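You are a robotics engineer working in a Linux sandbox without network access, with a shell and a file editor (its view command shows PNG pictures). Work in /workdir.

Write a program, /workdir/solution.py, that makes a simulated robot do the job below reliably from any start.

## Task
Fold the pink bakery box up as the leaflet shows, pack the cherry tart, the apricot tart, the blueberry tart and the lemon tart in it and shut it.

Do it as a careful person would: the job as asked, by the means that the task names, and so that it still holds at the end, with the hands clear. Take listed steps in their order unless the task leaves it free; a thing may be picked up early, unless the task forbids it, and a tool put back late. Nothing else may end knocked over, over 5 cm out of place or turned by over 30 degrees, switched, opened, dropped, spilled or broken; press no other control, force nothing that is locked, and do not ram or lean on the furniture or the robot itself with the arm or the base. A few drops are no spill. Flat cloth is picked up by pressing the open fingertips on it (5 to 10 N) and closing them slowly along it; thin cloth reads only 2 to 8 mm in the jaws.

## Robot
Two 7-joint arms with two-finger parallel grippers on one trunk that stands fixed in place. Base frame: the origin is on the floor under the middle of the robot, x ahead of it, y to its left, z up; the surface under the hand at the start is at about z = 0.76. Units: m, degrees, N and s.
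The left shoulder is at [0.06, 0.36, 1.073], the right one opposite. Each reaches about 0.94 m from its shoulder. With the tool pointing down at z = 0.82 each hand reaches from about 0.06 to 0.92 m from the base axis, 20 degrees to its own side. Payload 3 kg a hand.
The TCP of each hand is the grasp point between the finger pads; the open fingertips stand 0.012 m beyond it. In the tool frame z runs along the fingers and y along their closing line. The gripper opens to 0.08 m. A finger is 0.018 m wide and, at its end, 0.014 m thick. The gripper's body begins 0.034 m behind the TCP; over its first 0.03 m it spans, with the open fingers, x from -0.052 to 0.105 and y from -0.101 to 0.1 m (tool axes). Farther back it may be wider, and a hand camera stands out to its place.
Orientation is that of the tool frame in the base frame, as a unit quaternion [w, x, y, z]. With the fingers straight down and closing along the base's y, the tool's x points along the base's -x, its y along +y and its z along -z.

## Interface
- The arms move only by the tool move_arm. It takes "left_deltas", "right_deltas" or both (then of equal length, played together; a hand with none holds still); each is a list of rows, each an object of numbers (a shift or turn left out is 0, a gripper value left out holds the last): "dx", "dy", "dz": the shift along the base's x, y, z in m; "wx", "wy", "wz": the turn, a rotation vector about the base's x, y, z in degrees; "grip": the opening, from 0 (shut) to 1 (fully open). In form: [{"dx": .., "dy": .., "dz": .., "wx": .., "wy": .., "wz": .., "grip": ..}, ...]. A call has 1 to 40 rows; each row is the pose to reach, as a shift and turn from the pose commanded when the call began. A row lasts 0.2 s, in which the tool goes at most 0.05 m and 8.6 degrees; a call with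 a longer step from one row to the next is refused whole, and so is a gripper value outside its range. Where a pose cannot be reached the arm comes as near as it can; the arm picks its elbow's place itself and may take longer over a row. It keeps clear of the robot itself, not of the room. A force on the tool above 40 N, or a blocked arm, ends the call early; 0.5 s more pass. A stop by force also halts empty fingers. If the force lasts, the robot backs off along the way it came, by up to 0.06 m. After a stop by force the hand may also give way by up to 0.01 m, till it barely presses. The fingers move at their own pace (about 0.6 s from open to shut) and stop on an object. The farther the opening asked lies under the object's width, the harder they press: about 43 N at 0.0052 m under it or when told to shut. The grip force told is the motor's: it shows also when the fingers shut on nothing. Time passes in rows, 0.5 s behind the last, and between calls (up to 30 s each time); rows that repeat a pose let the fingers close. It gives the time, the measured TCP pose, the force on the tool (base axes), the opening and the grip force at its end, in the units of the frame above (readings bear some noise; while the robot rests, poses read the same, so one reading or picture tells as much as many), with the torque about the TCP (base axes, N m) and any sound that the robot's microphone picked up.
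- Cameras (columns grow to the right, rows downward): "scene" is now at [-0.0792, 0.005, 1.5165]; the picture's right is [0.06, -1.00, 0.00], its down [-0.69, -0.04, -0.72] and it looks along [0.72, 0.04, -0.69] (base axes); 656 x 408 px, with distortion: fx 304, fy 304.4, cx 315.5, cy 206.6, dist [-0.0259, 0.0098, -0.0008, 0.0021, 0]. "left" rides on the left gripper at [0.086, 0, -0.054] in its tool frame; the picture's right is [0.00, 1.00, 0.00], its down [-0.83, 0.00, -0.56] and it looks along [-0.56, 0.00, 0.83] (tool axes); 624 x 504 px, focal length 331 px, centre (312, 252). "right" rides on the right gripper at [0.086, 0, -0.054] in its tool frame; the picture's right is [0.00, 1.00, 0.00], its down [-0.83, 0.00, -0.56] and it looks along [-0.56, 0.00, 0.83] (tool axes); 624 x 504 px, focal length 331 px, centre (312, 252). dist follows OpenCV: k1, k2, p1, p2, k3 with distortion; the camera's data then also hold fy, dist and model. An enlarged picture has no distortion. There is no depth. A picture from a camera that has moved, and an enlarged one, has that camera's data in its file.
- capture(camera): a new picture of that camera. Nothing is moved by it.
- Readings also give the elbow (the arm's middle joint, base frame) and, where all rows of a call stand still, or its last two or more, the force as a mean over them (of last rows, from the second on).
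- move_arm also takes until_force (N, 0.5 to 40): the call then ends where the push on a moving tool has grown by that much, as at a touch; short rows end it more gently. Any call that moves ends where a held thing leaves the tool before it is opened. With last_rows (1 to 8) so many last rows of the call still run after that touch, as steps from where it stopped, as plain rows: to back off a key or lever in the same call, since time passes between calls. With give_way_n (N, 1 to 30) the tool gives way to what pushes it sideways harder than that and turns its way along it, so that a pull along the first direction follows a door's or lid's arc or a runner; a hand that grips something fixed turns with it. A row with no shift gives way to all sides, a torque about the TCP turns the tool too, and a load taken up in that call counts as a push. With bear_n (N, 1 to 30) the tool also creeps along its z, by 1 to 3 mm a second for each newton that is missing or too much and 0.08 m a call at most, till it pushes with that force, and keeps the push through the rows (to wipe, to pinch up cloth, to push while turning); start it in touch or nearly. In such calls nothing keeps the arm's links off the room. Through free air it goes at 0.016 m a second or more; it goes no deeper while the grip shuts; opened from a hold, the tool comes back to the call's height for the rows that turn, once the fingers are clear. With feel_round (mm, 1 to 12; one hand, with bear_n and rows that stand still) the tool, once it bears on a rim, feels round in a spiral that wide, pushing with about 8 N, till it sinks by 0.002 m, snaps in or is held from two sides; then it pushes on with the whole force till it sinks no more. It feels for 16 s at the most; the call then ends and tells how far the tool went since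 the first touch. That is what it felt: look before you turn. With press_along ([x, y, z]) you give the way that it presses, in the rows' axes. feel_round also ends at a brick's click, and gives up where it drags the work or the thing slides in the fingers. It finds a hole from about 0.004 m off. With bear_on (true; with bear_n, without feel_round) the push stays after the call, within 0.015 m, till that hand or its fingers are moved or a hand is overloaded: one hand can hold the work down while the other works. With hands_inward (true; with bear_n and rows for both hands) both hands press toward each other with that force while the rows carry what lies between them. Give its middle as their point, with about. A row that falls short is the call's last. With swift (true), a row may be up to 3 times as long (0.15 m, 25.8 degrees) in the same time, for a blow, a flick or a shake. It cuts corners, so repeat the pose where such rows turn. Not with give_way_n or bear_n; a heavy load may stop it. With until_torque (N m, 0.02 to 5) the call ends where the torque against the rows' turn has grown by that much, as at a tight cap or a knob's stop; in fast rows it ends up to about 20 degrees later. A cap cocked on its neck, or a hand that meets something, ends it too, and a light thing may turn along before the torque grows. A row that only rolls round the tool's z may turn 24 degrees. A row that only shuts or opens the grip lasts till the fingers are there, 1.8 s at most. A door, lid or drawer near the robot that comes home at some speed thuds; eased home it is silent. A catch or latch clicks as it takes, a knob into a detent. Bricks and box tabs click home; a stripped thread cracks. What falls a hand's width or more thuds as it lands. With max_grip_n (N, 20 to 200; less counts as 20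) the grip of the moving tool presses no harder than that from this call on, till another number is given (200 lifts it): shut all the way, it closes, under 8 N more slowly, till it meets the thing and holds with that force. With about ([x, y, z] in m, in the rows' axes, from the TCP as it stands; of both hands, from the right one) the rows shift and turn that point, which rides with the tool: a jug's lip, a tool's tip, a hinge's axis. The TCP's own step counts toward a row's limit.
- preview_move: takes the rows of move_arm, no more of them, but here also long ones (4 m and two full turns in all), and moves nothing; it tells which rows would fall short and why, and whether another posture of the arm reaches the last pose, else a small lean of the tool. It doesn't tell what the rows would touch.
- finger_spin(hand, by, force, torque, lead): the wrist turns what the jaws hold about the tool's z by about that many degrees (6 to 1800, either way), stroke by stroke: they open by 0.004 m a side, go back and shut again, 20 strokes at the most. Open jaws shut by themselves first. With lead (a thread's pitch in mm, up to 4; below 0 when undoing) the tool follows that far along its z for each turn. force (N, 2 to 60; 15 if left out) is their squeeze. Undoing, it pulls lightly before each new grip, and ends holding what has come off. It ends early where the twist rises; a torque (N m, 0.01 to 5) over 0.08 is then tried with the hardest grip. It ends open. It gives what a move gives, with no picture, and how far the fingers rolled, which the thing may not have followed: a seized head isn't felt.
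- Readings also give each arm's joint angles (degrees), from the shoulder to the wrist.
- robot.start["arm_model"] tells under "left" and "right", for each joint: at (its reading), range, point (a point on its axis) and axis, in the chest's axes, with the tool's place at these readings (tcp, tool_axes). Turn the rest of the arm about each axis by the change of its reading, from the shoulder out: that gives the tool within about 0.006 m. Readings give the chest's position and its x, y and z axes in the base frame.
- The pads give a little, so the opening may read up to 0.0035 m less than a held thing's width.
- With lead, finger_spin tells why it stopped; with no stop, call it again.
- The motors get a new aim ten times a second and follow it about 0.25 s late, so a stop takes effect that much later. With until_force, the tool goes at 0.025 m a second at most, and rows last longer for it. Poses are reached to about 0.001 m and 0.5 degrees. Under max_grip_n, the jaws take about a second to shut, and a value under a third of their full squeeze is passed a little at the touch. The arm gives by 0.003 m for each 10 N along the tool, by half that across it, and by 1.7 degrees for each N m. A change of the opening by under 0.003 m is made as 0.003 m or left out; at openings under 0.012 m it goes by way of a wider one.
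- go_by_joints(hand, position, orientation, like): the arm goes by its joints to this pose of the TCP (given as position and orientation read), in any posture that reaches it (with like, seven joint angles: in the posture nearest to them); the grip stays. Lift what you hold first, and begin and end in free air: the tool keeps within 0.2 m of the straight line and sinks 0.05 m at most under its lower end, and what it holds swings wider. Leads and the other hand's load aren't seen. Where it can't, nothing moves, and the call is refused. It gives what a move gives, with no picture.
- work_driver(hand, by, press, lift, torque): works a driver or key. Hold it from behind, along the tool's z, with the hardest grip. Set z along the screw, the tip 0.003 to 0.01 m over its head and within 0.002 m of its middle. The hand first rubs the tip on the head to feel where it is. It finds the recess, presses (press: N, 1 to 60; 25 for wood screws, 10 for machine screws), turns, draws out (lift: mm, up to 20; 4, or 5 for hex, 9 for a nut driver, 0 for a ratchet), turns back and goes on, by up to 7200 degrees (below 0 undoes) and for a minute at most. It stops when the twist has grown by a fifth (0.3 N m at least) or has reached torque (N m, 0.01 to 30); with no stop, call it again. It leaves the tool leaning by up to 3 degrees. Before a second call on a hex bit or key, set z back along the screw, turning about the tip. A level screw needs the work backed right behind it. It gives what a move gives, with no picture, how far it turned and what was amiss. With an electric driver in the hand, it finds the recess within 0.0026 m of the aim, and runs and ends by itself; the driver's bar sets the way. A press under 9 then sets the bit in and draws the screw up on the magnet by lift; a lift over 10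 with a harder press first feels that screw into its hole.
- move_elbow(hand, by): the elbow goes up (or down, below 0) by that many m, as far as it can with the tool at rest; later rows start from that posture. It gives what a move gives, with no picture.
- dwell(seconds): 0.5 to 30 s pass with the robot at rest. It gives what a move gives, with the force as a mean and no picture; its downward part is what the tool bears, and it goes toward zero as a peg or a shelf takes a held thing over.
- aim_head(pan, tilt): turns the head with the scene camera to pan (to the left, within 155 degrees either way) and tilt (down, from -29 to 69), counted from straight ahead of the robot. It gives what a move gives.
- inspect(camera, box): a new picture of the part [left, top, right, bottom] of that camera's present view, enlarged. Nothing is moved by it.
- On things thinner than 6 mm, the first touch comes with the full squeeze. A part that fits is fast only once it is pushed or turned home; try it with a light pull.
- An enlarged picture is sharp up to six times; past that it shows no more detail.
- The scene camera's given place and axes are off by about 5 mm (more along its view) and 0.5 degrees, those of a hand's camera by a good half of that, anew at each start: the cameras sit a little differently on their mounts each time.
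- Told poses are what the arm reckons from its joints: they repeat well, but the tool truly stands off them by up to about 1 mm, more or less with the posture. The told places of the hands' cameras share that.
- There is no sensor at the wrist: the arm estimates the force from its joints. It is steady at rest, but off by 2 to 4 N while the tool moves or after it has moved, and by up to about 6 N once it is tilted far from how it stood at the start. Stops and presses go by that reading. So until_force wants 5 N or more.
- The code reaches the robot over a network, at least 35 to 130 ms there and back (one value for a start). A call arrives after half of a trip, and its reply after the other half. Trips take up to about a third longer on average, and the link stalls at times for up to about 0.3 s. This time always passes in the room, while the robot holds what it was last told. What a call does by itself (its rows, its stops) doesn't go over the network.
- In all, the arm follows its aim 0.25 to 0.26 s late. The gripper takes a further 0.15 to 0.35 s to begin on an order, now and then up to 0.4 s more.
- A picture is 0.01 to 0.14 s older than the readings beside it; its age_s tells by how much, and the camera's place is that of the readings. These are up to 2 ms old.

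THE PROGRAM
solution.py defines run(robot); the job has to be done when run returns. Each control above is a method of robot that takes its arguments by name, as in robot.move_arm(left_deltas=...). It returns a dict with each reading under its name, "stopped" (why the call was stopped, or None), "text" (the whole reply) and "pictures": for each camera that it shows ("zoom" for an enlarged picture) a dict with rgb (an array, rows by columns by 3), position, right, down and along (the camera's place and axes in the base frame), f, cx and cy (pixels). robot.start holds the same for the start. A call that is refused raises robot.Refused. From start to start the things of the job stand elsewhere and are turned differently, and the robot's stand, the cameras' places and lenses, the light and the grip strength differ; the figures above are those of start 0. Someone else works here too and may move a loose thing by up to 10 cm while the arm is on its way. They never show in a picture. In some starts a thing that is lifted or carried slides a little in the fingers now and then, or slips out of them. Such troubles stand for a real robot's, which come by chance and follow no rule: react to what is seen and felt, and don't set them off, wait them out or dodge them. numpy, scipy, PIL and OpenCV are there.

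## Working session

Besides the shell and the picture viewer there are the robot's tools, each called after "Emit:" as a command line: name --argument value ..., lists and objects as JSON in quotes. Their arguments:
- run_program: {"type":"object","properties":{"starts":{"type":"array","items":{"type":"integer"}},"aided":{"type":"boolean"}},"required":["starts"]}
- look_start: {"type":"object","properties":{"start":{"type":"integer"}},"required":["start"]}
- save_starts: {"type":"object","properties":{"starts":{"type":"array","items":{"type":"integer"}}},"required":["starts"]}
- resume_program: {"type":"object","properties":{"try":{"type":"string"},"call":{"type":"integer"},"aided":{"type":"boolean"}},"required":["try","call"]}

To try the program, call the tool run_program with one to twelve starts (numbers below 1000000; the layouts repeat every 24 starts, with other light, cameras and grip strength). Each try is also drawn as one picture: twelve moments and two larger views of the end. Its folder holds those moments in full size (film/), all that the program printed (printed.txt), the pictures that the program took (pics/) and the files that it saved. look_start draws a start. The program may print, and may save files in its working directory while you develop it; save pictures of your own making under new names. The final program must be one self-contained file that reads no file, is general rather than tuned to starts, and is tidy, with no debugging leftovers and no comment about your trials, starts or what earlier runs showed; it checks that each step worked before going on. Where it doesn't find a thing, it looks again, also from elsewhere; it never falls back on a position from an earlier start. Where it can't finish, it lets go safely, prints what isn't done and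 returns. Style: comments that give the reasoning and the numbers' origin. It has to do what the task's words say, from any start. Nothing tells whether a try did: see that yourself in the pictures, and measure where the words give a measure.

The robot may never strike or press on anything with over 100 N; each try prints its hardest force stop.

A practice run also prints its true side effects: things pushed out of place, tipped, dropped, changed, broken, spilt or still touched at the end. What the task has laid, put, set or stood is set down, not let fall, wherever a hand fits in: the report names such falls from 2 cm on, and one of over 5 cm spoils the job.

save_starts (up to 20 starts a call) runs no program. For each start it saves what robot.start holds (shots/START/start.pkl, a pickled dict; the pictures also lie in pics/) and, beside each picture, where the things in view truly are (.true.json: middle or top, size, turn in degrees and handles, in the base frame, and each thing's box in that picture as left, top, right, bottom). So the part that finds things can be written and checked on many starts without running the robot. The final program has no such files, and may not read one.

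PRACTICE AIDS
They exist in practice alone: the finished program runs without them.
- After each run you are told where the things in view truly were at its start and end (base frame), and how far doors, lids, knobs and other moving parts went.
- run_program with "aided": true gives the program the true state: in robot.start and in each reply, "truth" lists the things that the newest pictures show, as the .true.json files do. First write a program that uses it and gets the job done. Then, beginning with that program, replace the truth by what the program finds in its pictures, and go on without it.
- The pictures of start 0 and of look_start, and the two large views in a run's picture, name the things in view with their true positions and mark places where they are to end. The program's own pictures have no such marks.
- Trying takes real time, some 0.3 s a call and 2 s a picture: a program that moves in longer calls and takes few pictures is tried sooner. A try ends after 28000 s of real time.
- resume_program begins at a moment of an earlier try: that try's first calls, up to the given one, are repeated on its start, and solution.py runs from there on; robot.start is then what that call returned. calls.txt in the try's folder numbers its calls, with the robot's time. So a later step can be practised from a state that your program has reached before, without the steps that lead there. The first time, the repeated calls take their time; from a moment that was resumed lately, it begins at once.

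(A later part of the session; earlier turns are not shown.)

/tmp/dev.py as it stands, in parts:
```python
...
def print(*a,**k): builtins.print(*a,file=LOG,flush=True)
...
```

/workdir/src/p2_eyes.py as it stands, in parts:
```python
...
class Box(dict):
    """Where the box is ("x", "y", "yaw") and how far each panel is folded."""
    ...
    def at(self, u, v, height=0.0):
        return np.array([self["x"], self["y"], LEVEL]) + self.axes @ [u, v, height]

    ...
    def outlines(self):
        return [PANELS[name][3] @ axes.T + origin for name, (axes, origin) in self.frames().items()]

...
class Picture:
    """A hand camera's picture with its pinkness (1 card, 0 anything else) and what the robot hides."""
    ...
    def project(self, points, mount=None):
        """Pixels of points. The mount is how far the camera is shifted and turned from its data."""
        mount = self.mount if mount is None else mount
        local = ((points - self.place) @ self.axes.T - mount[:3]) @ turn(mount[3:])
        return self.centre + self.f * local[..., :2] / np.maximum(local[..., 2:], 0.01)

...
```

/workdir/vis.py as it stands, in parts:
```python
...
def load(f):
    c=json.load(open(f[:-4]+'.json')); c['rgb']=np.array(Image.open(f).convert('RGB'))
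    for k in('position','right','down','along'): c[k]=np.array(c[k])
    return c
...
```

```bash
cd /workdir && cat runs/054_start0/log.txt | cut -c1-260; awk '$1>=136 && $1<=176' runs/054_start0/trace.txt | cut -c1-200; grep -n "def lift2" -A32 prim.py; grep -n "def roll2" -A40 prim.py; grep -n "def holdwall" -A16 prim.py
```

```text
== find the blank and the tarts call 0 t 0
== lift the sides call 15 t 26
 look 17 (0.688 -0.223 2.2) s0.97 err 2.1 -1.0 0.2 tilt 0 
 look 25 (0.653 -0.223 0.1) s0.98 err 1.2 -1.1 0.1 tilt 0 
 look 31 (0.654 -0.223 0.0) s1.00 err 1.5 -1.2 0.0 tilt 0 
 look 47 (0.654 -0.225 -0.4) s0.98 err 1.7 -0.9 0.6 tilt 0 *rs=31/31
 look 63 (0.659 -0.224 0.9) s0.99 err 1.8 -0.9 -0.1 tilt 0 *ls=33/30
== stand the sides up call 65 t 123
 look 71 (0.655 -0.223 0.5) s0.98 err 0.9 -1.0 0.5 tilt 0 ls=33/30
 look 79 (0.661 -0.223 1.5) s0.92 err 1.9 -1.2 0.5 tilt 0 *ls=95/92 *lfe=-27 *lbe=-27/-26
 look 87 (0.660 -0.223 1.3) s0.92 err 0.7 -0.4 0.3 tilt 0 ls=95/92 *rs=91/88 *rfe=-13/-13 *rbe=-12/-13
== fold the ears in call 89 t 193
 look 91 (0.657 -0.223 1.2) s0.93 err 0.9 -0.9 0.2 tilt 0 ls=95/92
 look 97 (0.658 -0.223 1.1) s0.95 err 1.6 -1.0 0.1 tilt 0 rs=91/88
 look 105 (0.660 -0.224 1.4) s0.92 err 0.8 -1.2 0.4 tilt 0 rs=92/88 *rfe=79/74
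 look 113 (0.661 -0.224 1.5) s0.93 err 0.8 -1.2 0.5 tilt 0 *lfe=77 rs=92/88 rfe=79/74
 look 122 (0.662 -0.225 1.6) s0.93 err 1.2 -1.4 -0.4 tilt 0 *lbe=89/87 rs=92/88 rfe=79/74
 look 131 (0.664 -0.227 2.1) s0.92 err 1.3 -2.0 0.1 tilt 0 rs=92/89 rfe=79/74 *rbe=90/87
== roll the front wall in call 133 t 304
 look 135 (0.663 -0.224 2.2) s0.90 err 1.1 -0.7 0.2 tilt 0 rs=92/89 rfe=79/74 rbe=90/87
 look 141 (0.665 -0.224 2.4) s0.91 err 1.3 -1.0 0.4 tilt 0 ls=94/90 rs=92/88 rfe=79/74 rbe=90/87
  >> 170 l grip<let_go<fold_front<_a ['stopped in row 1 (left hand): the force on the tool passed its limit at 45 N (the readings are from after the stop); the commanded']
Trying to roll the front wall in: stopped in row 1 (left hand): the force on the tool passed its limit at 45 N (the readings are from after the stop).
 look 175 (0.666 -0.223 2.1) s0.69 err 0.2 0.9 0.1 tilt 0 front=91/0 top=90/19 inner=90/-1 ls=94/90 lfe=77/74 rfe=79/74 rbe=91/87
== fold the wings call 175 t 385
Trying to fold the wings: the right hand did not get hold of the card.
 look 182 (0.665 -0.223 2.0) s0.62 err -1.1 0.5 0.0 tilt 0 front=92/0 top=90/19 inner=90/-1 ls=95/90 lfe=78/74 rfe=79/74 rbe=91/87
Trying to fold the wings: the right hand did not get hold of the card.
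 look 189 (0.666 -0.223 2.1) s0.63 err 0.3 0.9 0.1 tilt 0 front=93/0 top=90/19 inner=90/-1 ls=94/90 lfe=78/74 rfe=79/74 rbe=91/87
Trying to fold the wings: the right hand did not get hold of the card.
 look 196 (0.667 -0.223 2.0) s0.64 err 0.6 0.9 0.0 tilt 0 front=94/0 top=90/19 inner=90/-1 ls=94/90 lfe=78/74 rfe=79/74 rbe=91/87
Trying to fold the wings: the right hand did not get hold of the card.
Stopped: could not fold the wings. Not done: fold the wings; fold the flap; raise the back wall; pack the cherry tart; pack the apricot tart; pack the blueberry tart; pack the lemon tart; shut the lid.
END t 436.5 calls 202
136 308.4 l fly<travel<pinch<fold_front<_a 8 [0.558, -0.1846, 0.8482] [0.6, -1.8, -0.3] 0.0635 0.2 q7 -54
137 311.2 l enter<pinch<fold_front<_a 11 [0.558, -0.1834, 0.7967] [0.3, -0.9, 0.7] 0.0635 0.1 q7 -55
138 312.9 l pinch<fold_front<_a 5 [0.5701, -0.1833, 0.7975] [-1.2, -0.9, 0.8] 0.0029 42.6 q7 -56
139 313.7 l shift<bear<fold_front<_a 1 [0.5705, -0.1841, 0.7975] [-4.1, 1.3, 12.2] 0.0029 43.2 q7 -56
140 314.5 r fly<view<view<look<_l<fold_front 1 [0.6956, -0.2834, 1.0476] [1.2, -0.2, 2.1] 0.0 33.5 q7 7
142 316.9 r fly<travel<pry_front<fold_front<_a 7 [0.6734, -0.4296, 0.8216] [-0.4, 1.1, 3.2] 0.0 33.1 q7 -8
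143 318.2 r fly<touch_edge<pry_front<fold_front<_a 3 [0.6741, -0.4283, 0.7796] [1.2, 1.1, 4.0] 0.0 33.8 q7 -8
144 319.2 r touch_edge<pry_front<fold_front<_a 1 [0.674, -0.4297, 0.7719] [0.5, 0.5, 5.7] 0.0 32.7 q7 -8
145 320.5 r shift<feel<touch_edge<pry_front<fold_front<_a 12 [0.6742, -0.4283, 0.7718] [-0.6, 1.8, 6.0] 0.0 33.8 q7 -8
146 321.3 r shift<touch_edge<pry_front<fold_front<_a 1 [0.6741, -0.4236, 0.7716] [-0.1, -1.3, 6.3] 0.0 33.1 q7 -7
147 324.4 r pry_front<fold_front<_a 12 [0.6742, -0.4129, 0.7902] [2.3, -6.3, 2.8] 0.0 32.9 q7 2
148 327.4 r pry_front<fold_front<_a 12 [0.6736, -0.4041, 0.8092] [2.9, -12.0, 2.9] 0.0 33.5 q7 12
149 330.4 r pry_front<fold_front<_a 12 [0.6731, -0.3907, 0.8268] [3.7, -7.1, 4.1] 0.0 32.7 q7 20
150 331.9 r shift<pry_front<fold_front<_a 4 [0.6737, -0.4183, 0.8268] [-0.4, 1.5, 3.5] 0.0 33.7 q7 18
151 334.1 r fly<pry_front<fold_front<_a 4 [0.6732, -0.4158, 0.8358] [1.8, 0.4, 2.2] 0.0 32.9 q7 -9
152 335.6 r fly<roll_front<fold_front<_a 1 [0.6745, -0.4475, 0.8367] [2.7, 1.3, 3.1] 0.036 0.0 q7 -12
153 338.7 r enter<roll_front<fold_front<_a 12 [0.675, -0.4475, 0.7771] [1.4, -0.4, 4.2] 0.036 0.0 q7 -12
154 345.1 r roll_front<fold_front<_a 25 [0.67, -0.3336, 0.8621] [-0.5, 1.2, 2.7] 0.036 0.0 q7 0
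155 349.9 r roll_front<fold_front<_a 18 [0.6683, -0.2967, 0.827] [1.3, 1.7, 2.9] 0.0509 0.1 q7 3
156 351.7 r roll_front<fold_front<_a 6 [0.6685, -0.289, 0.8149] [1.1, 0.0, 3.9] 0.054 0.1 q7 4
157 353.3 r roll_front<fold_front<_a 5 [0.6684, -0.2843, 0.8039] [0.7, 1.2, 5.6] 0.0371 0.1 q7 5
158 355.0 r roll_front<fold_front<_a 5 [0.6678, -0.2881, 0.7929] [1.0, 1.2, 5.6] 0.029 0.1 q7 4
159 356.2 r roll_front<fold_front<_a 3 [0.6685, -0.2965, 0.7938] [2.3, 1.7, 4.3] 0.014 0.0 q7 4
160 357.8 r latch_front<fold_front<_a 2 [0.668, -0.2963, 0.7949] [2.2, 0.7, 3.7] 0.0 32.7 q7 4
161 358.6 r shift<latch_front<fold_front<_a 1 [0.6679, -0.2963, 0.7961] [1.9, 0.6, 2.8] 0.0 33.4 q7 4
162 360.2 r latch_front<fold_front<_a 2 [0.6682, -0.2961, 0.802] [3.0, 0.0, 3.4] 0.014 0.0 q7 4
163 361.8 r latch_front<fold_front<_a 5 [0.668, -0.2958, 0.7882] [1.6, 0.5, 4.4] 0.014 0.0 q7 4
164 363.9 r shift<feel<latch_front<fold_front<_a 7 [0.6681, -0.2962, 0.7782] [1.4, 0.7, 3.9] 0.014 0.0 q7 4
165 366.1 r latch_front<fold_front<_a 8 [0.668, -0.296, 0.7744] [-8.3, 0.3, 19.3] 0.014 0.2 q7 4
166 368.0 r grip<latch_front<fold_front<_a 2 [0.6687, -0.2954, 0.7747] [-5.3, 0.4, 18.8] 0.0 33.6 q7 4
167 371.4 r latch_front<fold_front<_a 12 [0.6694, -0.2954, 0.7745] [-6.6, -0.3, 26.5] 0.0115 0.0 q7 4
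168 373.7 r grip<let_go<fold_front<_a 2 [0.6699, -0.2955, 0.7748] [0.5, 0.6, 3.5] 0.032 0.0 q7 4
169 375.7 r rise<clear<let_go<fold_front<_a 6 [0.6679, -0.296, 0.8627] [1.6, 1.3, 2.0] 0.032 0.1 q7 4
170 376.8 l grip<let_go<fold_front<_a 2 [0.5706, -0.1829, 0.7892] [-0.5, 0.2, 0.7] 0.0319 0.1 q7 -56
171 378.6 l grip<let_go<withdraw<_a 2 [0.5704, -0.1828, 0.7892] [-0.3, 0.1, -0.7] 0.0319 0.2 q7 -56
172 380.5 l rise<clear<let_go<withdraw<_a 6 [0.5704, -0.1822, 0.872] [0.6, -0.5, 0.2] 0.0319 0.1 q7 -54
173 383.4 l fly<travel<park<withdraw<_a 11 [0.5, 0.2259, 1.0209] [-0.2, -0.1, 1.8] 0.0 33.3 q7 -48
174 385.0 r fly<view<view<look<_l<_a 5 [0.6984, -0.2842, 1.0467] [0.4, 2.7, 3.5] 0.0 32.9 q7 6
176 387.5 r fly<travel<pinch<carry<station<fold_wings 6 [0.6687, -0.2967, 0.8494] [0.3, 0.8, 2.8] 0.0497 0.0 q7 4
169:    def lift2(s,H,o,L,R,rise,tilt=0,N=11,La=None,h='right',parts=3):
170-        b=s.b; La=La or L; ax=np.cross(o,Z); p=H+o*(L+0.0135+0.008)+V(0,0,0.0103)
171-        b.path(h,[(p+V(0,0,0.05),R,0),(p+V(0,0,0.016),R),(p+V(0,0,0.008),R)]); b.cmd[h]=b.pose(h); b.go(h,p-V(0,0,0.001),R,until_force=5)
172-        b.rel(h,-o*0.016,until_force=6,step=0.0015); print('edge',round((b.pose(h)[0]-H)@o-L-0.0135,4))
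173-        b.rel(h,[0,0,0.0002],bear_n=N,press_along=list(-o))
174-        k=o*0.0135+Z*0.012
175-        def P(z):
176-            Q=rv(ax*tilt*z/rise); return z*Z-o*(La-np.sqrt(La*La-z*z))+Q@k,Q@R
177-        zs=np.linspace(0,rise,parts+1)
178-        for z0,z1 in zip(zs,zs[1:]):
179-            K=b.cmd[h][0]-P(z0)[0]
180-            b.path(h,[(K+P(z)[0],P(z)[1]) for z in np.linspace(z0,z1,36//parts+1)[1:]],bear_n=N,press_along=list(-o)); s.look(f'{z1:.3f} x {(b.pose(h)[0]-P(z1)[1]@R.T@k-H)@o:.4f}',h)
181-        b.rel(h,o*0.03,step=0.008); b.cmd[h]=b.pose(h); b.go(h,b.cmd[h][0]+Z*0.01,R); s.look('free',h)
182-    def unwall(s,h):
183-        b=s.b; b.rel(h,[0,0,0.004],0.5); b.cmd[h]=b.pose(h); b.rel(h,[0,0,0.08])
184-    def chain(s,tb,tl,r):
185-        a=np.radians(tb); c=np.radians(tb+tl)
186-        return V(0.0765+0.0512*np.cos(a)+r*np.cos(c),0.0512*np.sin(a)+r*np.sin(c)),V(np.cos(c),np.sin(c)),V(np.sin(c),-np.cos(c))
187-    def liftlid(s,tb=30,tl=8,lean=25):
188-        b=s.b; h='left'
189-        def P(k):
190-            C,d,n=s.chain(tb*k,tl*k,0.1431); R=s.Rb@rv(5+(lean-5)*k,0,0)@DOWN
191-            return s.W(0,*C)-R[:,2]*0.028,R
192-        p,R=P(0); b.path(h,[(p+Z*0.06,R,0.5),(p,R)],step=0.02); b.path(h,[(p,R,0)]*2); print('flap',b.last['left_opening'])
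193-        b.path(h,[P(k) for k in np.linspace(0,1,12)]+[P(1)]*12); s.look('lifted',h)
194-        b.path(h,[P(k) for k in np.linspace(1,0.5,6)]+[(*P(0.5),0.5)]*2+[(P(0.5)[0]+Z*0.07,P(0.5)[1])]); s.look('free',h)
195-    def behind(s,tb,tl,r,lean=45):
196-        R=s.Rb@rv(-lean,0,0)@rv(0,0,90)@DOWN; m=np.radians(lean); zt=V(-np.sin(m),-np.cos(m)); up=V(-np.cos(m),np.sin(m))
197-        if tb+tl<90-lean:
198-            C,d,n=s.chain(tb,tl,0.1446); F=C+0.0015*n+zt*(0.1446-r)
199-        else:
200-            C,d,n=s.chain(tb,tl,r); F=C+0.0015*n
201-        T=F-up*0.009*np.clip((-up@n)*4,-1,1)-zt*0.012
150:    def roll2(s,u=0.0,t0=12,R0=0.102):
151-        b=s.b; R=s.Rb@DOWN; g=0.036
152-        def at(v,z,g): return s.W(u,v-g/2,z+0.012),R,g/0.08   # v: pad of the inner finger, z: tips
153-        def tip(t):
154-            a=np.radians(t); return at(-0.0765-R0*np.cos(a)-0.0015*np.sin(a)-0.0135,R0*np.sin(a)-0.014,g)
155-        def top(t):
156-            a=np.radians(t); r=np.interp(t,[90,130],[0.037,0.043]); return at(-0.0765-r*np.cos(a)-0.0015*np.sin(a)-0.0135,0.0512+r*np.sin(a)-0.0015*np.cos(a),g)
157-        def down(t):
158-            a=np.radians(t); r=np.interp(t,[0,70],[0.027,0.038]); v=-0.0697+r*np.cos(a)+0.0015*np.sin(a)
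159-            return at(v,0.0512-r*np.sin(a)+0.0015*np.cos(a),v+0.0785)
160-        p=tip(t0)[0]-s.Rb[:,1]*0.015
161-        b.path('right',[(p+Z*0.06,R,g/0.08),(p,R)],step=0.02); b.cmd['right']=b.pose('right')
162-        for way in([tip(t) for t in np.arange(t0,25,1.5)],[tip(t) for t in range(27,41,3)],[tip(t) for t in range(45,61,5)],[tip(t) for t in range(65,91,5)],[top(t) for t in range(95,121,5)],[top(t) for t in range(125,151,5)],[top(t) for t in range(155,181,5)],
163-            [down(t) for t in range(5,31,5)],[down(t) for t in range(35,61,5)],[(down(t)[0]*[1,1,0]+down(62)[0]*Z,R,down(t)[2]) for t in range(65,91,5)],[(down(90)[0]*[1,1,0]+down(62)[0]*Z,R,0)]*3):
164-            b.path('right',way); s.look(b.last['right_opening'])
165-            if b.last['stopped']: break
166-        for k in range(3):
167-            b.rel('right',[0,0,0.0015],0); s.look((b.last['right_opening'],b.last['right_grasp_force']))
168-        b.path('right',[(*b.cmd['right'],0.5)]*2); print(b.last['text']); s.look('open'); b.rel('right',[0,0,0.08]); s.look('up')
169-    def lift2(s,H,o,L,R,rise,tilt=0,N=11,La=None,h='right',parts=3):
170-        b=s.b; La=La or L; ax=np.cross(o,Z); p=H+o*(L+0.0135+0.008)+V(0,0,0.0103)
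171-        b.path(h,[(p+V(0,0,0.05),R,0),(p+V(0,0,0.016),R),(p+V(0,0,0.008),R)]); b.cmd[h]=b.pose(h); b.go(h,p-V(0,0,0.001),R,until_force=5)
172-        b.rel(h,-o*0.016,until_force=6,step=0.0015); print('edge',round((b.pose(h)[0]-H)@o-L-0.0135,4))
173-        b.rel(h,[0,0,0.0002],bear_n=N,press_along=list(-o))
174-        k=o*0.0135+Z*0.012
175-        def P(z):
176-            Q=rv(ax*tilt*z/rise); return z*Z-o*(La-np.sqrt(La*La-z*z))+Q@k,Q@R
177-        zs=np.linspace(0,rise,parts+1)
178-        for z0,z1 in zip(zs,zs[1:]):
179-            K=b.cmd[h][0]-P(z0)[0]
180-            b.path(h,[(K+P(z)[0],P(z)[1]) for z in np.linspace(z0,z1,36//parts+1)[1:]],bear_n=N,press_along=list(-o)); s.look(f'{z1:.3f} x {(b.pose(h)[0]-P(z1)[1]@R.T@k-H)@o:.4f}',h)
181-        b.rel(h,o*0.03,step=0.008); b.cmd[h]=b.pose(h); b.go(h,b.cmd[h][0]+Z*0.01,R); s.look('free',h)
182-    def unwall(s,h):
183-        b=s.b; b.rel(h,[0,0,0.004],0.5); b.cmd[h]=b.pose(h); b.rel(h,[0,0,0.08])
184-    def chain(s,tb,tl,r):
185-        a=np.radians(tb); c=np.radians(tb+tl)
186-        return V(0.0765+0.0512*np.cos(a)+r*np.cos(c),0.0512*np.sin(a)+r*np.sin(c)),V(np.cos(c),np.sin(c)),V(np.sin(c),-np.cos(c))
187-    def liftlid(s,tb=30,tl=8,lean=25):
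188-        b=s.b; h='left'
189-        def P(k):
190-            C,d,n=s.chain(tb*k,tl*k,0.1431); R=s.Rb@rv(5+(lean-5)*k,0,0)@DOWN
--
229:    def roll2(s,u=0.0,t0=10,R0=0.102):
230-        b=s.b; R=s.Rb@DOWN; g=0.036
231-        def at(v,z,g): return s.W(u,v-g/2,z+0.012),R,g/0.08   # v: pad of the inner finger, z: tips
232-        def tip(t):
233-            a=np.radians(t); return at(-0.0765-R0*np.cos(a)-0.0015*np.sin(a)-0.0135,R0*np.sin(a)-0.014,g)
234-        def top(t):
235-            a=np.radians(t); r=np.interp(t,[90,130],[0.037,0.043]); return at(-0.0765-r*np.cos(a)-0.0015*np.sin(a)-0.0135,0.0512+r*np.sin(a)-0.0015*np.cos(a),np.interp(t,[150,180],[g,0.05]))
236-        def down(t):
237-            a=np.radians(t); r=np.interp(t,[0,60],[0.030,0.038]); v=-0.0697+r*np.cos(a)+0.0015*np.sin(a)
238-            return at(v,0.0512-r*np.sin(a)+0.0015*np.cos(a),v+np.interp(t,[20,40],[0.092,0.0785]))
239-        p=tip(t0)[0]-s.Rb[:,1]*0.015
240-        b.path('right',[(p+Z*0.06,R,g/0.08),(p,R)],step=0.02); b.cmd['right']=b.pose('right')
241-        sq=lambda v,z:at(v,z,v+0.0785)
242-        for way in([tip(t) for t in np.arange(t0,25,1.5)]+[tip(t) for t in range(27,41,3)]+[tip(t) for t in range(45,91,5)],[top(t) for t in range(95,181,5)],
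243-            [down(t) for t in range(0,21,4)],[down(t) for t in range(24,41,4)],[down(t) for t in range(44,61,4)],[sq(-0.055,0.019),sq(-0.060,0.019),sq(-0.065,0.020)],[sq(-0.0735,0.022)]*2):
244-            b.path('right',way); s.look(b.last['right_opening'])
245-            if b.last['stopped']: break
246-        for k in range(4):
247-            b.rel('right',[0,0,0.0015],0); s.look((b.last['right_opening'],b.last['right_grasp_force']))
248-        b.path('right',[(*b.cmd['right'],0.5)]*2); print(b.last['text']); s.look('open'); b.rel('right',[0,0,0.08]); s.look('up')
249-    def push(s,tb,tl,r,lean,u=-0.045):
250-        R=s.Rb@rv(-lean,0,0)@rv(0,0,-90)@DOWN; m=np.radians(lean); zt=V(-np.sin(m),-np.cos(m)); up=V(-np.cos(m),np.sin(m))
251-        if tb+tl<90-lean:
252-            C,d,n=s.chain(tb,tl,0.1446); F=C+0.0015*n+zt*(0.1446-r)
253-        else:
254-            C,d,n=s.chain(tb,tl,r); F=C+0.0015*n
255-        T=F-up*0.009*np.clip((-up@n)*4,-1,1)-zt*0.012
256-        return s.W(u,*T),R
257-    def presswall(s,lean=40,N=18):
258-        b=s.b; h='right'; R=s.Rb@rv(0,0,180)@rv(-lean,0,0)@rv(0,0,-90)@DOWN; m=np.radians(lean); zt=V(np.sin(m),-np.cos(m)); up=V(np.cos(m),np.sin(m))
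259-        p=s.W(0.0,*(V(-0.073,0.0527)+up*0.008-zt*0.012))
260-        b.path(h,[(p+Z*0.04,R,0.6),(p+Z*0.012,R),(p+Z*0.008,R)]); b.cmd[h]=b.pose(h)
261-        b.go(h,p-Z*0.008,R,until_force=6,step=0.002); print('touch',b.pose(h)[0]-p); b.rel(h,[0,0,-0.002],bear_n=N,bear_on=True,press_along=[0,0,-1])
262-    def backstop(s,lean=35):
263-        b=s.b; h='right'; R=s.Rb@rv(0,0,180)@rv(-lean,0,0)@rv(0,0,-90)@DOWN; m=np.radians(lean); zt=V(np.sin(m),-np.cos(m)); up=V(np.cos(m),np.sin(m))
264-        p=s.W(0.0,*(V(-0.079,0.040)-up*0.008-zt*0.012)); o=-s.Rb[:,1]
265-        b.rel(h,Z*0.012,step=0.004); b.cmd[h]=b.pose(h); b.rel(h,o*0.025); b.path(h,[(p+o*0.01,R),(p,R)],step=0.01)
266-    def lidparts(s,wing,flap):
267-        j=s; b=s.b; W=s.W
268-        RR=j.Rb@rv(0,0,90)@DOWN
269-        j.hold(0.0,0.258,0,lean=30,grip=0.6)
86:    def holdwall(s,v=0.04,lean=20,N=15,h='left',sg=-1,az=0):
87-        b=s.b; R=s.Rb@rv(0,0,az)@rv(-lean,0,0)@rv(0,0,-90)@DOWN; p=s.W(sg*0.0915,v,0.036); o=s.Rb[:,0]*sg*0.012
88-        b.path(h,[(p+o+Z*0.08,R,0.8)]); b.cmd[h]=b.pose(h); b.go(h,p+o,R,step=0.02)
89-        b.path(h,[(p+o*(1-k),R,0.8*(1-k)) for k in (0.25,0.5,0.75,1,1)]); print('wall',b.last[h+'_opening'])
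90-        b.rel(h,[0,0,-0.002],bear_n=N,bear_on=True,press_along=[0,0,-1])
91-    def roll(s,u=0.03,t0=10,dbg=True):
92-        b=s.b; R=s.Rb@DOWN; g=0.036
93-        def at(v,z,g): return s.W(u,v-g/2,z+0.012),R,g/0.08   # v: pad of the inner finger, z: tips
94-        def tip(t):
95-            a=np.radians(t); return at(-0.0765-0.107*np.cos(a)-0.0015*np.sin(a)-0.0135,0.107*np.sin(a)-0.012,g)
96-        def top(t):
97-            a=np.radians(t); return at(-0.0765-0.047*np.cos(a)-0.0015*np.sin(a)-0.0135,0.0512+0.047*np.sin(a)-0.0015*np.cos(a),g)
98-        def down(t):
99-            a=np.radians(t); r=np.interp(t,[0,70],[0.027,0.038]); v=-0.0697+r*np.cos(a)+0.0015*np.sin(a)
100-            return at(v,0.0512-r*np.sin(a)+0.0015*np.cos(a),v+0.0785)
101-        p=tip(t0)[0]-s.Rb[:,1]*0.015
102-        b.path('right',[(p+Z*0.06,R,g/0.08),(p,R)],step=0.02)
```

```bash
cd /workdir && cut -c1-330 runs/054_start19/log.txt; awk '$1>=15' runs/054_start19/trace.txt | cut -c1-170 | head -50; cut -c1-250 runs/054_start20/log.txt | tail -32
```

```text
== find the blank and the tarts call 0 t 0
== lift the sides call 15 t 26
 look 17 (0.769 -0.325 153.5) s0.98 err 0.6 0.8 0.5 tilt 0 
 look 25 (0.624 -0.287 153.7) s0.98 err 0.9 0.5 -0.3 tilt 0 
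  >> 26 l fly<travel<touch_down<pin<lift_sides<_a ['left hand out of reach, approached as far as the arm can: row 9 (row 9: the arm would meet the other arm; short by 0.013 m and 1.0']
  >> 27 l enter<touch_down<pin<lift_sides<_a ['left hand out of reach, approached as far as the arm can: row 1 (row 1: the arm would meet the other arm; short by 0.004 m and 0.0']
Trying to lift the sides: the left hand found no card to press on.
 look 31 (0.624 -0.287 153.7) s0.97 err 0.7 0.5 -0.3 tilt 0 
 look 33 (0.624 -0.287 153.7) s0.99 err 0.6 0.5 -0.3 tilt 0 
  >> 34 l fly<travel<touch_down<pin<lift_sides<_a ['left hand out of reach, approached as far as the arm can: row 10 (row 10: the arm would meet the other arm; short by 0.011 m and 1']
 look 39 (0.625 -0.288 153.6) s0.63 err 1.0 0.0 -0.4 tilt 0 
 look 55 (0.625 -0.287 153.1) s0.59 err 1.9 0.9 0.1 tilt 0 *ls=32/31
  >> 56 r fly<travel<pry<lift_sides<_a ['right hand out of reach, approached as far as the arm can: row 5 (row 5: the arm would meet the other arm; short by 0.031 m and 7.', 'the left forearm leant on something, up to 21 N', 'stopped in row 5 (left hand): the force on the tool passed its limit at 70 N (the readings are from afte
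Trying to lift the sides: stopped in row 5 (left hand): the force on the tool passed its limit at 70 N (the readings are from after the stop) (forearm on the other arm).
  >> 58 l rise<clear<let_go<withdraw<_a ['left hand out of reach, approached as far as the arm can: row 4 (row 4: the arm would meet the other arm; short by 0.026 m and 0.0', 'stopped in row 4 (left hand): the arm was blocked (arm near the other arm); the commanded pose is now the measured one']
Trying to lift the sides: stopped in row 4 (left hand): the arm was blocked (arm near the other arm).
  >> 60 l rise<clear<let_go<withdraw<_a ['left hand out of reach, approached as far as the arm can: row 1 (row 1: the arm would meet the other arm; short by 0.004 m and 0.0']
  >> 61 l rise<clear<travel<park<withdraw<_a ['left hand out of reach, approached as far as the arm can: row 1 (row 1: the arm would meet the other arm; short by 0.006 m and 0.0']
 look 64 (0.624 -0.287 153.2) s0.97 err 1.0 -0.1 0.2 tilt 0 
 look 66 (0.624 -0.287 153.2) s0.97 err 1.2 0.0 0.2 tilt 0 
  >> 67 l fly<travel<touch_down<pin<lift_sides<_a ['left hand out of reach, approached as far as the arm can: row 10 (row 10: the arm would meet the other arm; short by 0.012 m and 1']
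  >> 68 l enter<touch_down<pin<lift_sides<_a ['left hand out of reach, approached as far as the arm can: row 4 (row 4: the arm would meet the other arm; short by 0.005 m and 0.0']
Trying to lift the sides: the left hand found no card to press on.
Stopped: could not lift the sides. Not done: lift the sides; stand the sides up; fold the ears in; roll the front wall in; fold the wings; fold the flap; raise the back wall; pack the cherry tart; pack the apricot tart; pack the blueberry tart; pack the lemon tart; shut the lid.
END t 127.9 calls 71
15 25.8 l fly<travel<park<survey<_a 11 [0.5005, 0.125, 1.0198] [-0.3, -0.3, -0.4] 0.0 26.7 q7 -34
16 29.4 r fly<view<view<look<_l<lift_sides 14 [0.7669, -0.2788, 1.0462] [1.5, 0.9, 1.3] 0.0 30.9 q7 11
18 31.4 r fly<travel<touch_down<drag<lift_sides<_a 6 [0.7593, -0.343, 0.8354] [0.3, 1.4, 1.0] 0.0 31.8 q7 10
19 34.1 r enter<touch_down<drag<lift_sides<_a 11 [0.7597, -0.3431, 0.7831] [0.8, 1.0, 0.4] 0.0 31.3 q7 11
20 36.3 r shift<feel<touch_down<drag<lift_sides<_a 10 [0.7601, -0.3427, 0.7752] [-0.5, -0.7, 3.0] 0.0 30.8 q7 11
21 37.1 r shift<drag<lift_sides<_a 1 [0.7605, -0.3427, 0.7751] [-3.4, -0.7, 9.4] 0.0 31.3 q7 11
22 41.0 r shift<drag<lift_sides<_a 17 [0.6043, -0.3003, 0.7752] [1.0, 0.8, 15.4] 0.0 31.2 q7 20
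23 42.8 r rise<clear<view<look<_l<lift_sides<_a 6 [0.6021, -0.3001, 0.872] [0.8, -0.1, 0.1] 0.0 30.5 q7 14
24 44.3 r fly<view<view<look<_l<lift_sides 5 [0.6803, -0.2306, 1.0475] [2.1, 0.4, 0.2] 0.0 30.9 q7 17
26 47.0 l fly<travel<touch_down<pin<lift_sides<_a 11 [0.6333, -0.193, 0.8824] [-0.1, 1.1, 2.0] 0.08 0.0 q7 -58
27 47.8 l enter<touch_down<pin<lift_sides<_a 22 [0.6333, -0.193, 0.8818] [-0.2, 1.1, 1.7] 0.08 0.1 q7 -58
28 50.4 l shift<feel<touch_down<pin<lift_sides<_a 10 [0.6339, -0.1934, 0.8665] [-0.1, 0.5, 1.8] 0.08 0.1 q7 -58
29 53.1 l fly<travel<park<withdraw<_a 11 [0.5, 0.1621, 1.0195] [-1.5, -1.5, 1.7] 0.0 31.0 q7 -37
30 53.9 r fly<view<view<look<_l<_a 1 [0.6813, -0.234, 1.0471] [2.4, -0.1, 1.2] 0.0 31.4 q7 16
32 54.8 r fly<view<view<look<_l<lift_sides 1 [0.6807, -0.2338, 1.0455] [0.7, 1.0, -0.2] 0.0 31.0 q7 17
34 57.8 l fly<travel<touch_down<pin<lift_sides<_a 12 [0.6363, -0.1953, 0.8808] [-1.3, 1.1, 2.1] 0.0798 0.1 q7 -59
35 63.2 l enter<touch_down<pin<lift_sides<_a 22 [0.6535, -0.2402, 0.7848] [1.2, 1.6, 1.4] 0.0798 0.1 q7 -59
36 65.3 l shift<feel<touch_down<pin<lift_sides<_a 10 [0.6544, -0.2399, 0.7774] [0.3, 1.2, 3.3] 0.0798 0.0 q7 -60
37 66.1 l shift<bear<pin<lift_sides<_a 1 [0.6546, -0.2401, 0.7772] [-3.7, 3.8, 15.6] 0.0798 0.6 q7 -60
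38 67.9 r fly<view<view<look<_l<lift_sides 1 [0.681, -0.2339, 1.0473] [0.5, -1.1, 0.1] 0.0 31.1 q7 16
40 70.9 r fly<travel<pry<lift_sides<_a 11 [0.7471, -0.41, 0.8224] [0.7, -1.3, 0.4] 0.0 30.7 q7 -55
41 72.1 r fly<touch_edge<pry<lift_sides<_a 3 [0.7475, -0.4102, 0.7796] [-0.1, 0.2, 2.7] 0.0 30.9 q7 -54
42 73.3 r touch_edge<pry<lift_sides<_a 1 [0.7477, -0.4093, 0.7724] [0.9, -0.2, 1.6] 0.0 30.8 q7 -53
43 75.7 r shift<feel<touch_edge<pry<lift_sides<_a 12 [0.7387, -0.4064, 0.7724] [-0.6, -0.2, 3.4] 0.0 30.8 q7 -52
44 76.5 r shift<touch_edge<pry<lift_sides<_a 1 [0.7384, -0.4063, 0.7727] [6.4, -2.6, -0.8] 0.0 30.4 q7 -52
45 81.4 r shift<pry<lift_sides<_a 22 [0.7335, -0.4044, 0.794] [7.3, -3.0, -0.9] 0.0 30.8 q7 -52
46 82.4 r shift<pry<lift_sides<_a 2 [0.7423, -0.4076, 0.794] [0.2, -0.9, 0.2] 0.0 30.5 q7 -53
47 83.5 r fly<touch_edge<pry<lift_sides<_a 3 [0.7478, -0.4099, 0.7805] [-0.2, 0.4, 2.8] 0.0 31.2 q7 -53
48 84.8 r touch_edge<pry<lift_sides<_a 1 [0.7478, -0.41, 0.7722] [2.3, -0.2, 2.6] 0.0 31.0 q7 -54
49 87.5 r shift<feel<touch_edge<pry<lift_sides<_a 12 [0.7378, -0.4056, 0.7729] [3.9, -1.4, 0.4] 0.0 31.0 q7 -53
50 88.3 r shift<touch_edge<pry<lift_sides<_a 1 [0.7373, -0.4054, 0.7729] [5.2, -3.4, 0.1] 0.0 31.2 q7 -52
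51 94.8 r shift<pry<lift_sides<_a 30 [0.725, -0.3999, 0.8018] [4.2, -3.9, -1.9] 0.0 30.8 q7 -52
52 96.4 r pry<lift_sides<_a 5 [0.7101, -0.3921, 0.8143] [4.7, -4.5, 0.7] 0.0 31.2 q7 -52
53 97.6 r fly<pry<lift_sides<_a 3 [0.7314, -0.4022, 0.8637] [0.3, 0.9, -0.8] 0.0 31.0 q7 -55
54 100.1 r fly<view<view<look<_l<lift_sides 10 [0.682, -0.2343, 1.047] [0.9, -0.1, -0.3] 0.0 30.9 q7 16
56 101.9 r fly<travel<pry<lift_sides<_a 11 [0.6026, -0.2429, 0.9817] [0.3, -0.3, 1.0] 0.0 31.3 q7 -8
57 102.8 l grip<let_go<withdraw<_a 2 [0.6563, -0.2412, 0.7772] [0.6, 0.2, 5.4] 0.0798 0.1 q7 -61
58 105.0 l rise<clear<let_go<withdraw<_a 6 [0.656, -0.2414, 0.7861] [-0.1, 0.6, 2.9] 0.0798 0.1 q7 -51
59 106.0 l grip<let_go<withdraw<_a 2 [0.6561, -0.2414, 0.7859] [-0.1, 0.5, 2.5] 0.0798 0.1 q7 -51
60 106.7 l rise<clear<let_go<withdraw<_a 6 [0.6564, -0.2411, 0.7881] [-0.4, 0.2, 1.1] 0.0798 0.0 q7 -50
61 107.5 l rise<clear<travel<park<withdraw<_a 6 [0.6562, -0.2413, 0.7879] [-0.4, -0.1, 1.2] 0.0798 0.0 q7 -50
62 110.6 l fly<travel<park<withdraw<_a 12 [0.4998, 0.1632, 1.0201] [0.0, -0.3, 0.5] 0.0 31.2 q7 -2
63 112.7 r fly<view<view<look<_l<_a 4 [0.6829, -0.2338, 1.0467] [1.3, 1.5, 0.1] 0.0 30.7 q7 16
65 113.6 r fly<view<view<look<_l<lift_sides 1 [0.6806, -0.2338, 1.047] [1.2, 0.4, -0.8] 0.0 31.1 q7 16
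67 117.1 l fly<travel<touch_down<pin<lift_sides<_a 12 [0.6373, -0.1931, 0.8806] [-0.7, -0.5, 0.9] 0.08 0.1 q7 -34
68 119.1 l enter<touch_down<pin<lift_sides<_a 22 [0.6391, -0.1987, 0.8675] [-1.0, 1.2, 2.5] 0.08 0.1 q7 -31
69 121.7 l shift<feel<touch_down<pin<lift_sides<_a 10 [0.6389, -0.1995, 0.8529] [-0.7, 0.4, 2.5] 0.08 0.1 q7 -33
70 125.2 l fly<travel<park<withdraw 11 [0.5004, 0.1615, 1.0201] [0.6, -0.1, 0.9] 0.0 29.4 q7 4
71 127.9 r fly<travel<park<_run_code 11 [0.5003, -0.537, 1.02] [0.6, 1.4, 1.3] 0.0 30.8 q7 -83
 look 115 (0.720 -0.304 0.3) s0.96 err 2.1 -0.7 0.3 tilt 0 lbe=-8/-21 rs=91/88
 look 123 (0.724 -0.305 0.8) s0.94 err 1.8 -1.0 -0.2 tilt 0 lbe=-8/-21 rs=92/88 *rfe=78/74
 look 131 (0.724 -0.305 0.9) s0.92 err 2.3 -1.1 -0.1 tilt 0 *lfe=77 lbe=-8/-21 rs=92/88 rfe=78/74
 look 140 (0.725 -0.307 0.8) s0.92 err 2.5 -2.2 -0.2 tilt 0 *lbe=89/86 rs=92/88 rfe=78/74
 look 149 (0.727 -0.308 1.3) s0.92 err 1.9 -1.4 0.3 tilt 0 rs=92/88 rfe=78/74 *rbe=91/87
== roll the front wall in call 151 t 339
 look 153 (0.725 -0.305 1.3) s0.93 err 1.9 -1.7 0.3 tilt 0 rs=92/88 rfe=79/74 rbe=91/87
 look 159 (0.729 -0.305 1.3) s0.92 err 2.7 -2.0 0.3 tilt 0 ls=94/90 rs=92/88 rfe=79/74 rbe=91/87
  >> 185 r latch_front<fold_front<_a ['stopped in row 1 (right hand): the force on the tool passed its limit at 40 N (the readings are from after the stop); the commande']
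Trying to roll the front wall in: stopped in row 1 (right hand): the force on the tool passed its limit at 40 N (the readings are from after the stop).
 look 192 (0.731 -0.308 1.4) s0.74 err 2.1 -3.6 0.4 tilt 0 top=0/24 ls=93/89 rs=91/88 rfe=79/74 rbe=91/87
 look 194 (0.731 -0.307 1.3) s0.77 err 2.3 -3.0 0.3 tilt 0 top=0/24 ls=93/89 rs=92/88 rfe=79/74 rbe=91/87
 look 200 (0.735 -0.308 1.6) s0.77 err 1.9 -3.7 -0.4 tilt 0 top=0/24 ls=95/90 rs=92/88 rbe=91/87
  >> 225 r grip<latch_front<fold_front<_a ['stopped in row 1 (right hand): the force on the tool passed its limit at 40 N (the readings are from after the stop); the commande']
Trying to roll the front wall in: stopped in row 1 (right hand): the force on the tool passed its limit at 40 N (the readings are from after the stop).
 look 232 (0.737 -0.305 1.7) s0.61 err 2.4 -1.4 -0.3 tilt 0 top=0/48 ls=94/90 rs=91/88 rfe=79/74 rbe=91/87
 look 240 (0.713 -0.304 0.3) s0.73 err 2.3 -1.2 0.3 tilt 0 ls=94/90 rs=91/88 rfe=79/74 rbe=91/87
 look 242 (0.713 -0.304 0.3) s0.68 err 2.4 -1.3 0.3 tilt 0 top=0/48 ls=94/90 rs=92/88 rfe=79/74 rbe=91/87
 look 248 (0.717 -0.298 0.4) s0.60 err 1.6 6.3 -0.6 tilt 0 top=0/48 ls=94/90 rs=92/88 rbe=91/87
  >> 277 l grip<let_go<fold_front<_a ['stopped in row 1 (left hand): the force on the tool passed its limit at 49 N (the readings are from after the stop); the commanded']
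Trying to roll the front wall in: stopped in row 1 (left hand): the force on the tool passed its limit at 49 N (the readings are from after the stop).
 look 282 (0.719 -0.305 0.8) s0.73 err 2.1 -0.8 -0.2 tilt 0 front=91/0 top=90/59 inner=90/1 ls=94/90 lfe=77/74 rs=91/88 rfe=79/74 rbe=91/87
== fold the wings call 282 t 587
Trying to fold the wings: the right hand did not get hold of the card.
 look 289 (0.719 -0.304 0.7) s0.59 err 1.9 -0.5 -0.3 tilt 0 front=92/0 top=90/59 inner=90/1 ls=94/90 lfe=78/74 rs=91/88 rfe=79/74 rbe=91/87
Trying to fold the wings: the right hand did not get hold of the card.
 look 296 (0.718 -0.305 0.7) s0.63 err 1.4 -0.5 -0.3 tilt 0 front=93/0 top=90/59 inner=90/1 ls=94/90 lfe=78/74 rs=91/88 rfe=79/74 rbe=91/87
Trying to fold the wings: the right hand did not get hold of the card.
 look 303 (0.719 -0.305 0.8) s0.62 err 1.7 -0.7 -0.2 tilt 0 front=94/0 top=90/59 inner=90/1 ls=94/90 lfe=78/74 rs=91/88 rfe=79/74 rbe=91/87
Trying to fold the wings: the right hand did not get hold of the card.
Stopped: could not fold the wings. Not done: fold the wings; fold the flap; raise the back wall; pack the cherry tart; pack the apricot tart; pack the blueberry tart; pack the lemon tart; shut the lid.
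END t 639.6 calls 309
```

View /workdir/runs/054_start19/film.png

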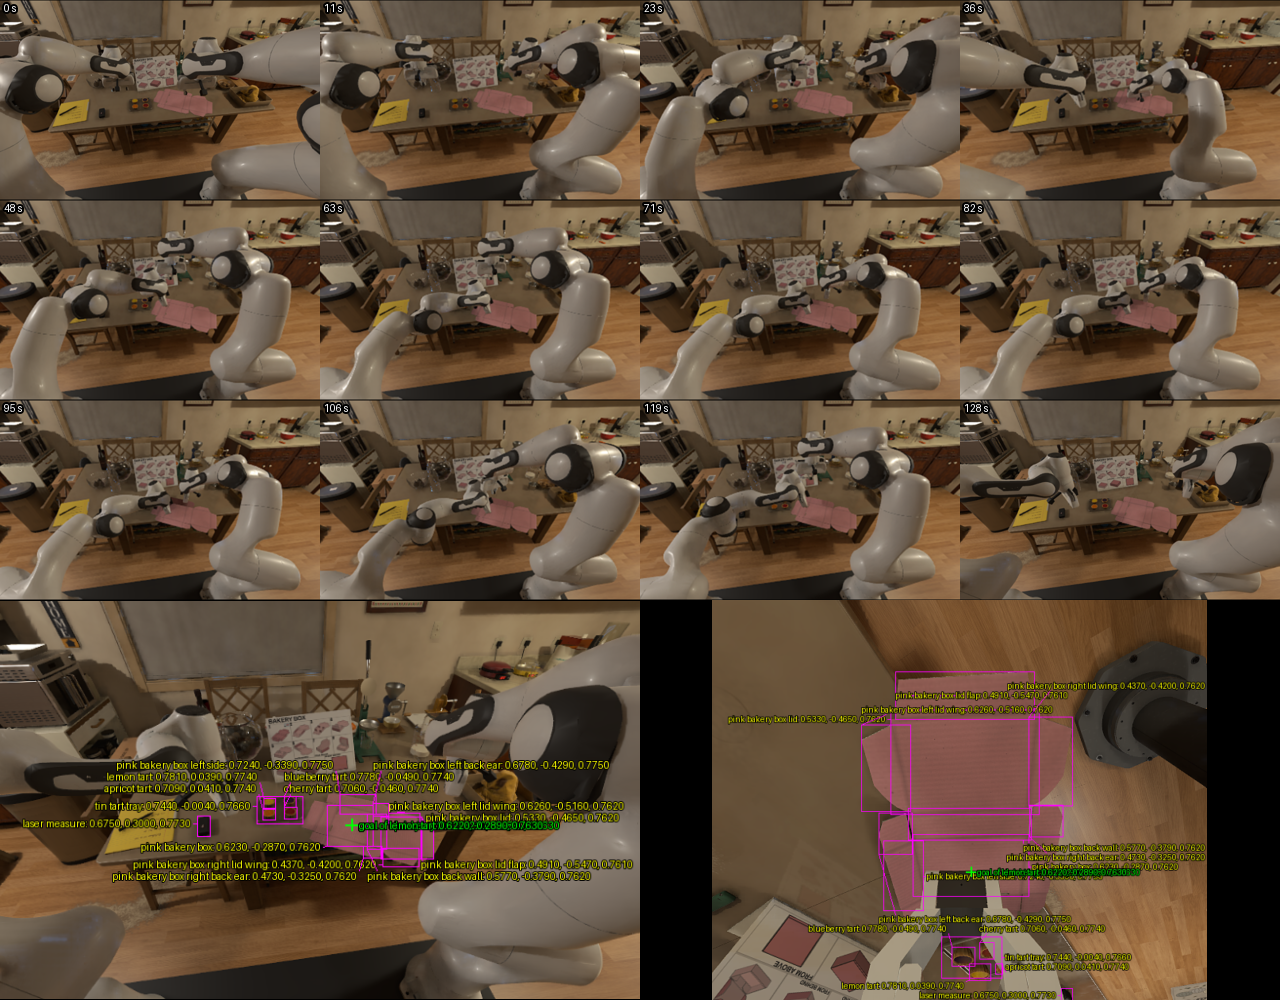

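```bash
cd /workdir && cat /tmp/t1.py | head -40; cat > /tmp/z1.py <<'E'
import pickle,sys,numpy as np,cv2
exec(open('/workdir/src/p1_arms.py').read()); exec(open('/workdir/src/p2_eyes.py').read())
d=pickle.load(open('/workdir/runs/054_start0/v0135.pkl','rb'))
p=Picture(d['shot'],d['mount'],d['parts']); b=Box(d['box'])
px=np.vstack([p.project(o) for o in b.outlines()]); c=p.project(b.at(0,-0.02)[None])[0].astype(int); print(c)
im=p.rgb[c[1]-130:c[1]+130,c[0]-160:c[0]+160]; pk=(np.dstack([p.pink]*3)*255).astype(np.uint8)[c[1]-130:c[1]+130,c[0]-160:c[0]+160]
o=np.hstack([cv2.resize(x,None,fx=2.5,fy=2.5,interpolation=cv2.INTER_CUBIC) for x in (im,pk)])
cv2.imwrite('/tmp/z1.png',o[...,::-1])
E
python3 /tmp/z1.py
```

```text
import pickle,sys,time
exec(open('/workdir/src/p1_arms.py').read()); exec(open('/workdir/src/p2_eyes.py').read())
from PIL import Image
np.set_printoptions(precision=4,suppress=True,linewidth=200)
def parts(rd,h):
    w,x,y,z=rd[h+'_orientation']; R=Rotation.from_quat([x,y,z,w]).as_matrix(); p=np.array(rd[h+'_position']); g=rd[h+'_opening']/2
    return [p+np.array([(a*0.012,s*b,c) for a in(-1,1) for b,c in((g-.002,.014),(g+.016,.014),(g-.002,-.034),(g+.032,-.034))])@R.T for s in(-1,1)]
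def draw(p,box):
    im=cv2.resize(p.rgb,None,fx=2,fy=2,interpolation=cv2.INTER_CUBIC); im[cv2.resize(p.open,None,fx=2,fy=2)<.5]//=2
    for o in box.outlines(): cv2.polylines(im,[np.round((p.project(o)*2+.5)*16).astype(np.int32)],True,(0,255,0),1,cv2.LINE_AA,shift=4)
    return im
flat=Box({**dict.fromkeys(PANELS,0.),'x':.7,'y':-.3,'yaw':0.})
if __name__=='__main__':
  RES=[]
  for s in(7,10,19,22):
    v=pickle.load(open(f'/workdir/runs/053_start{s}/views.pkl','rb')); M={h:np.zeros(6) for h in HANDS}
    t0=time.time(); P=[Picture(x[1],M[x[0]],parts(x[2],x[0])) for x in v[1:6]]
    T=[x for x in v[1][3] if x['name']=='pink bakery box'][0]
    b=search(P[0],flat,flat.at(0,0),range(0,360,5)); t1=time.time()
    print(s,T['centre'],T['yaw'],'coarse',b['x'],b['y'],b['yaw'],round(t1-t0,2))
    L={'x':.02,'y':.02,'yaw':5}
    f=lambda b,su:print('   ',round(b['x'],4),round(b['y'],4),round(b['yaw'],2),round(su,2))
    for p in P: f(*fit([p],b,L))
    t1=time.time(); b,su=fit(P,b,L,list(M.values())); f(b,su); print(M,time.time()-t1)
    for p in P:
        f(*fit([p],b,L))
        found,out,goal,n=p.edges(b,4); pts,ways,_=b.rim(); px=p.project(pts[found]); nn=np.cross(ways[found],Z)
        k=((p.project(pts[found]+1e-3*nn)-px)*out).sum(1); d=((goal-px)*out).sum(1)/abs(k)
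        RES+=list(zip(found,d))
    if s==7: Image.fromarray(np.hstack([draw(P[0],b)[:800],draw(P[4],b)[:800,:700]])).save('/tmp/m.png')
  RES=np.array(RES); names=list(PANELS); last=None
  for i in range(len(RIM)):
    d=RES[RES[:,0]==i,1]
    if len(d)>3:
        key=(RIM_PANEL[i],tuple(np.round(RIM_WAY[i],2)))
        if key!=last: print('\n',names[RIM_PANEL[i]],RIM[i][:2],end=': ')
        last=key; print('%.1f'%np.median(d),end=' ')
[350 166]
```

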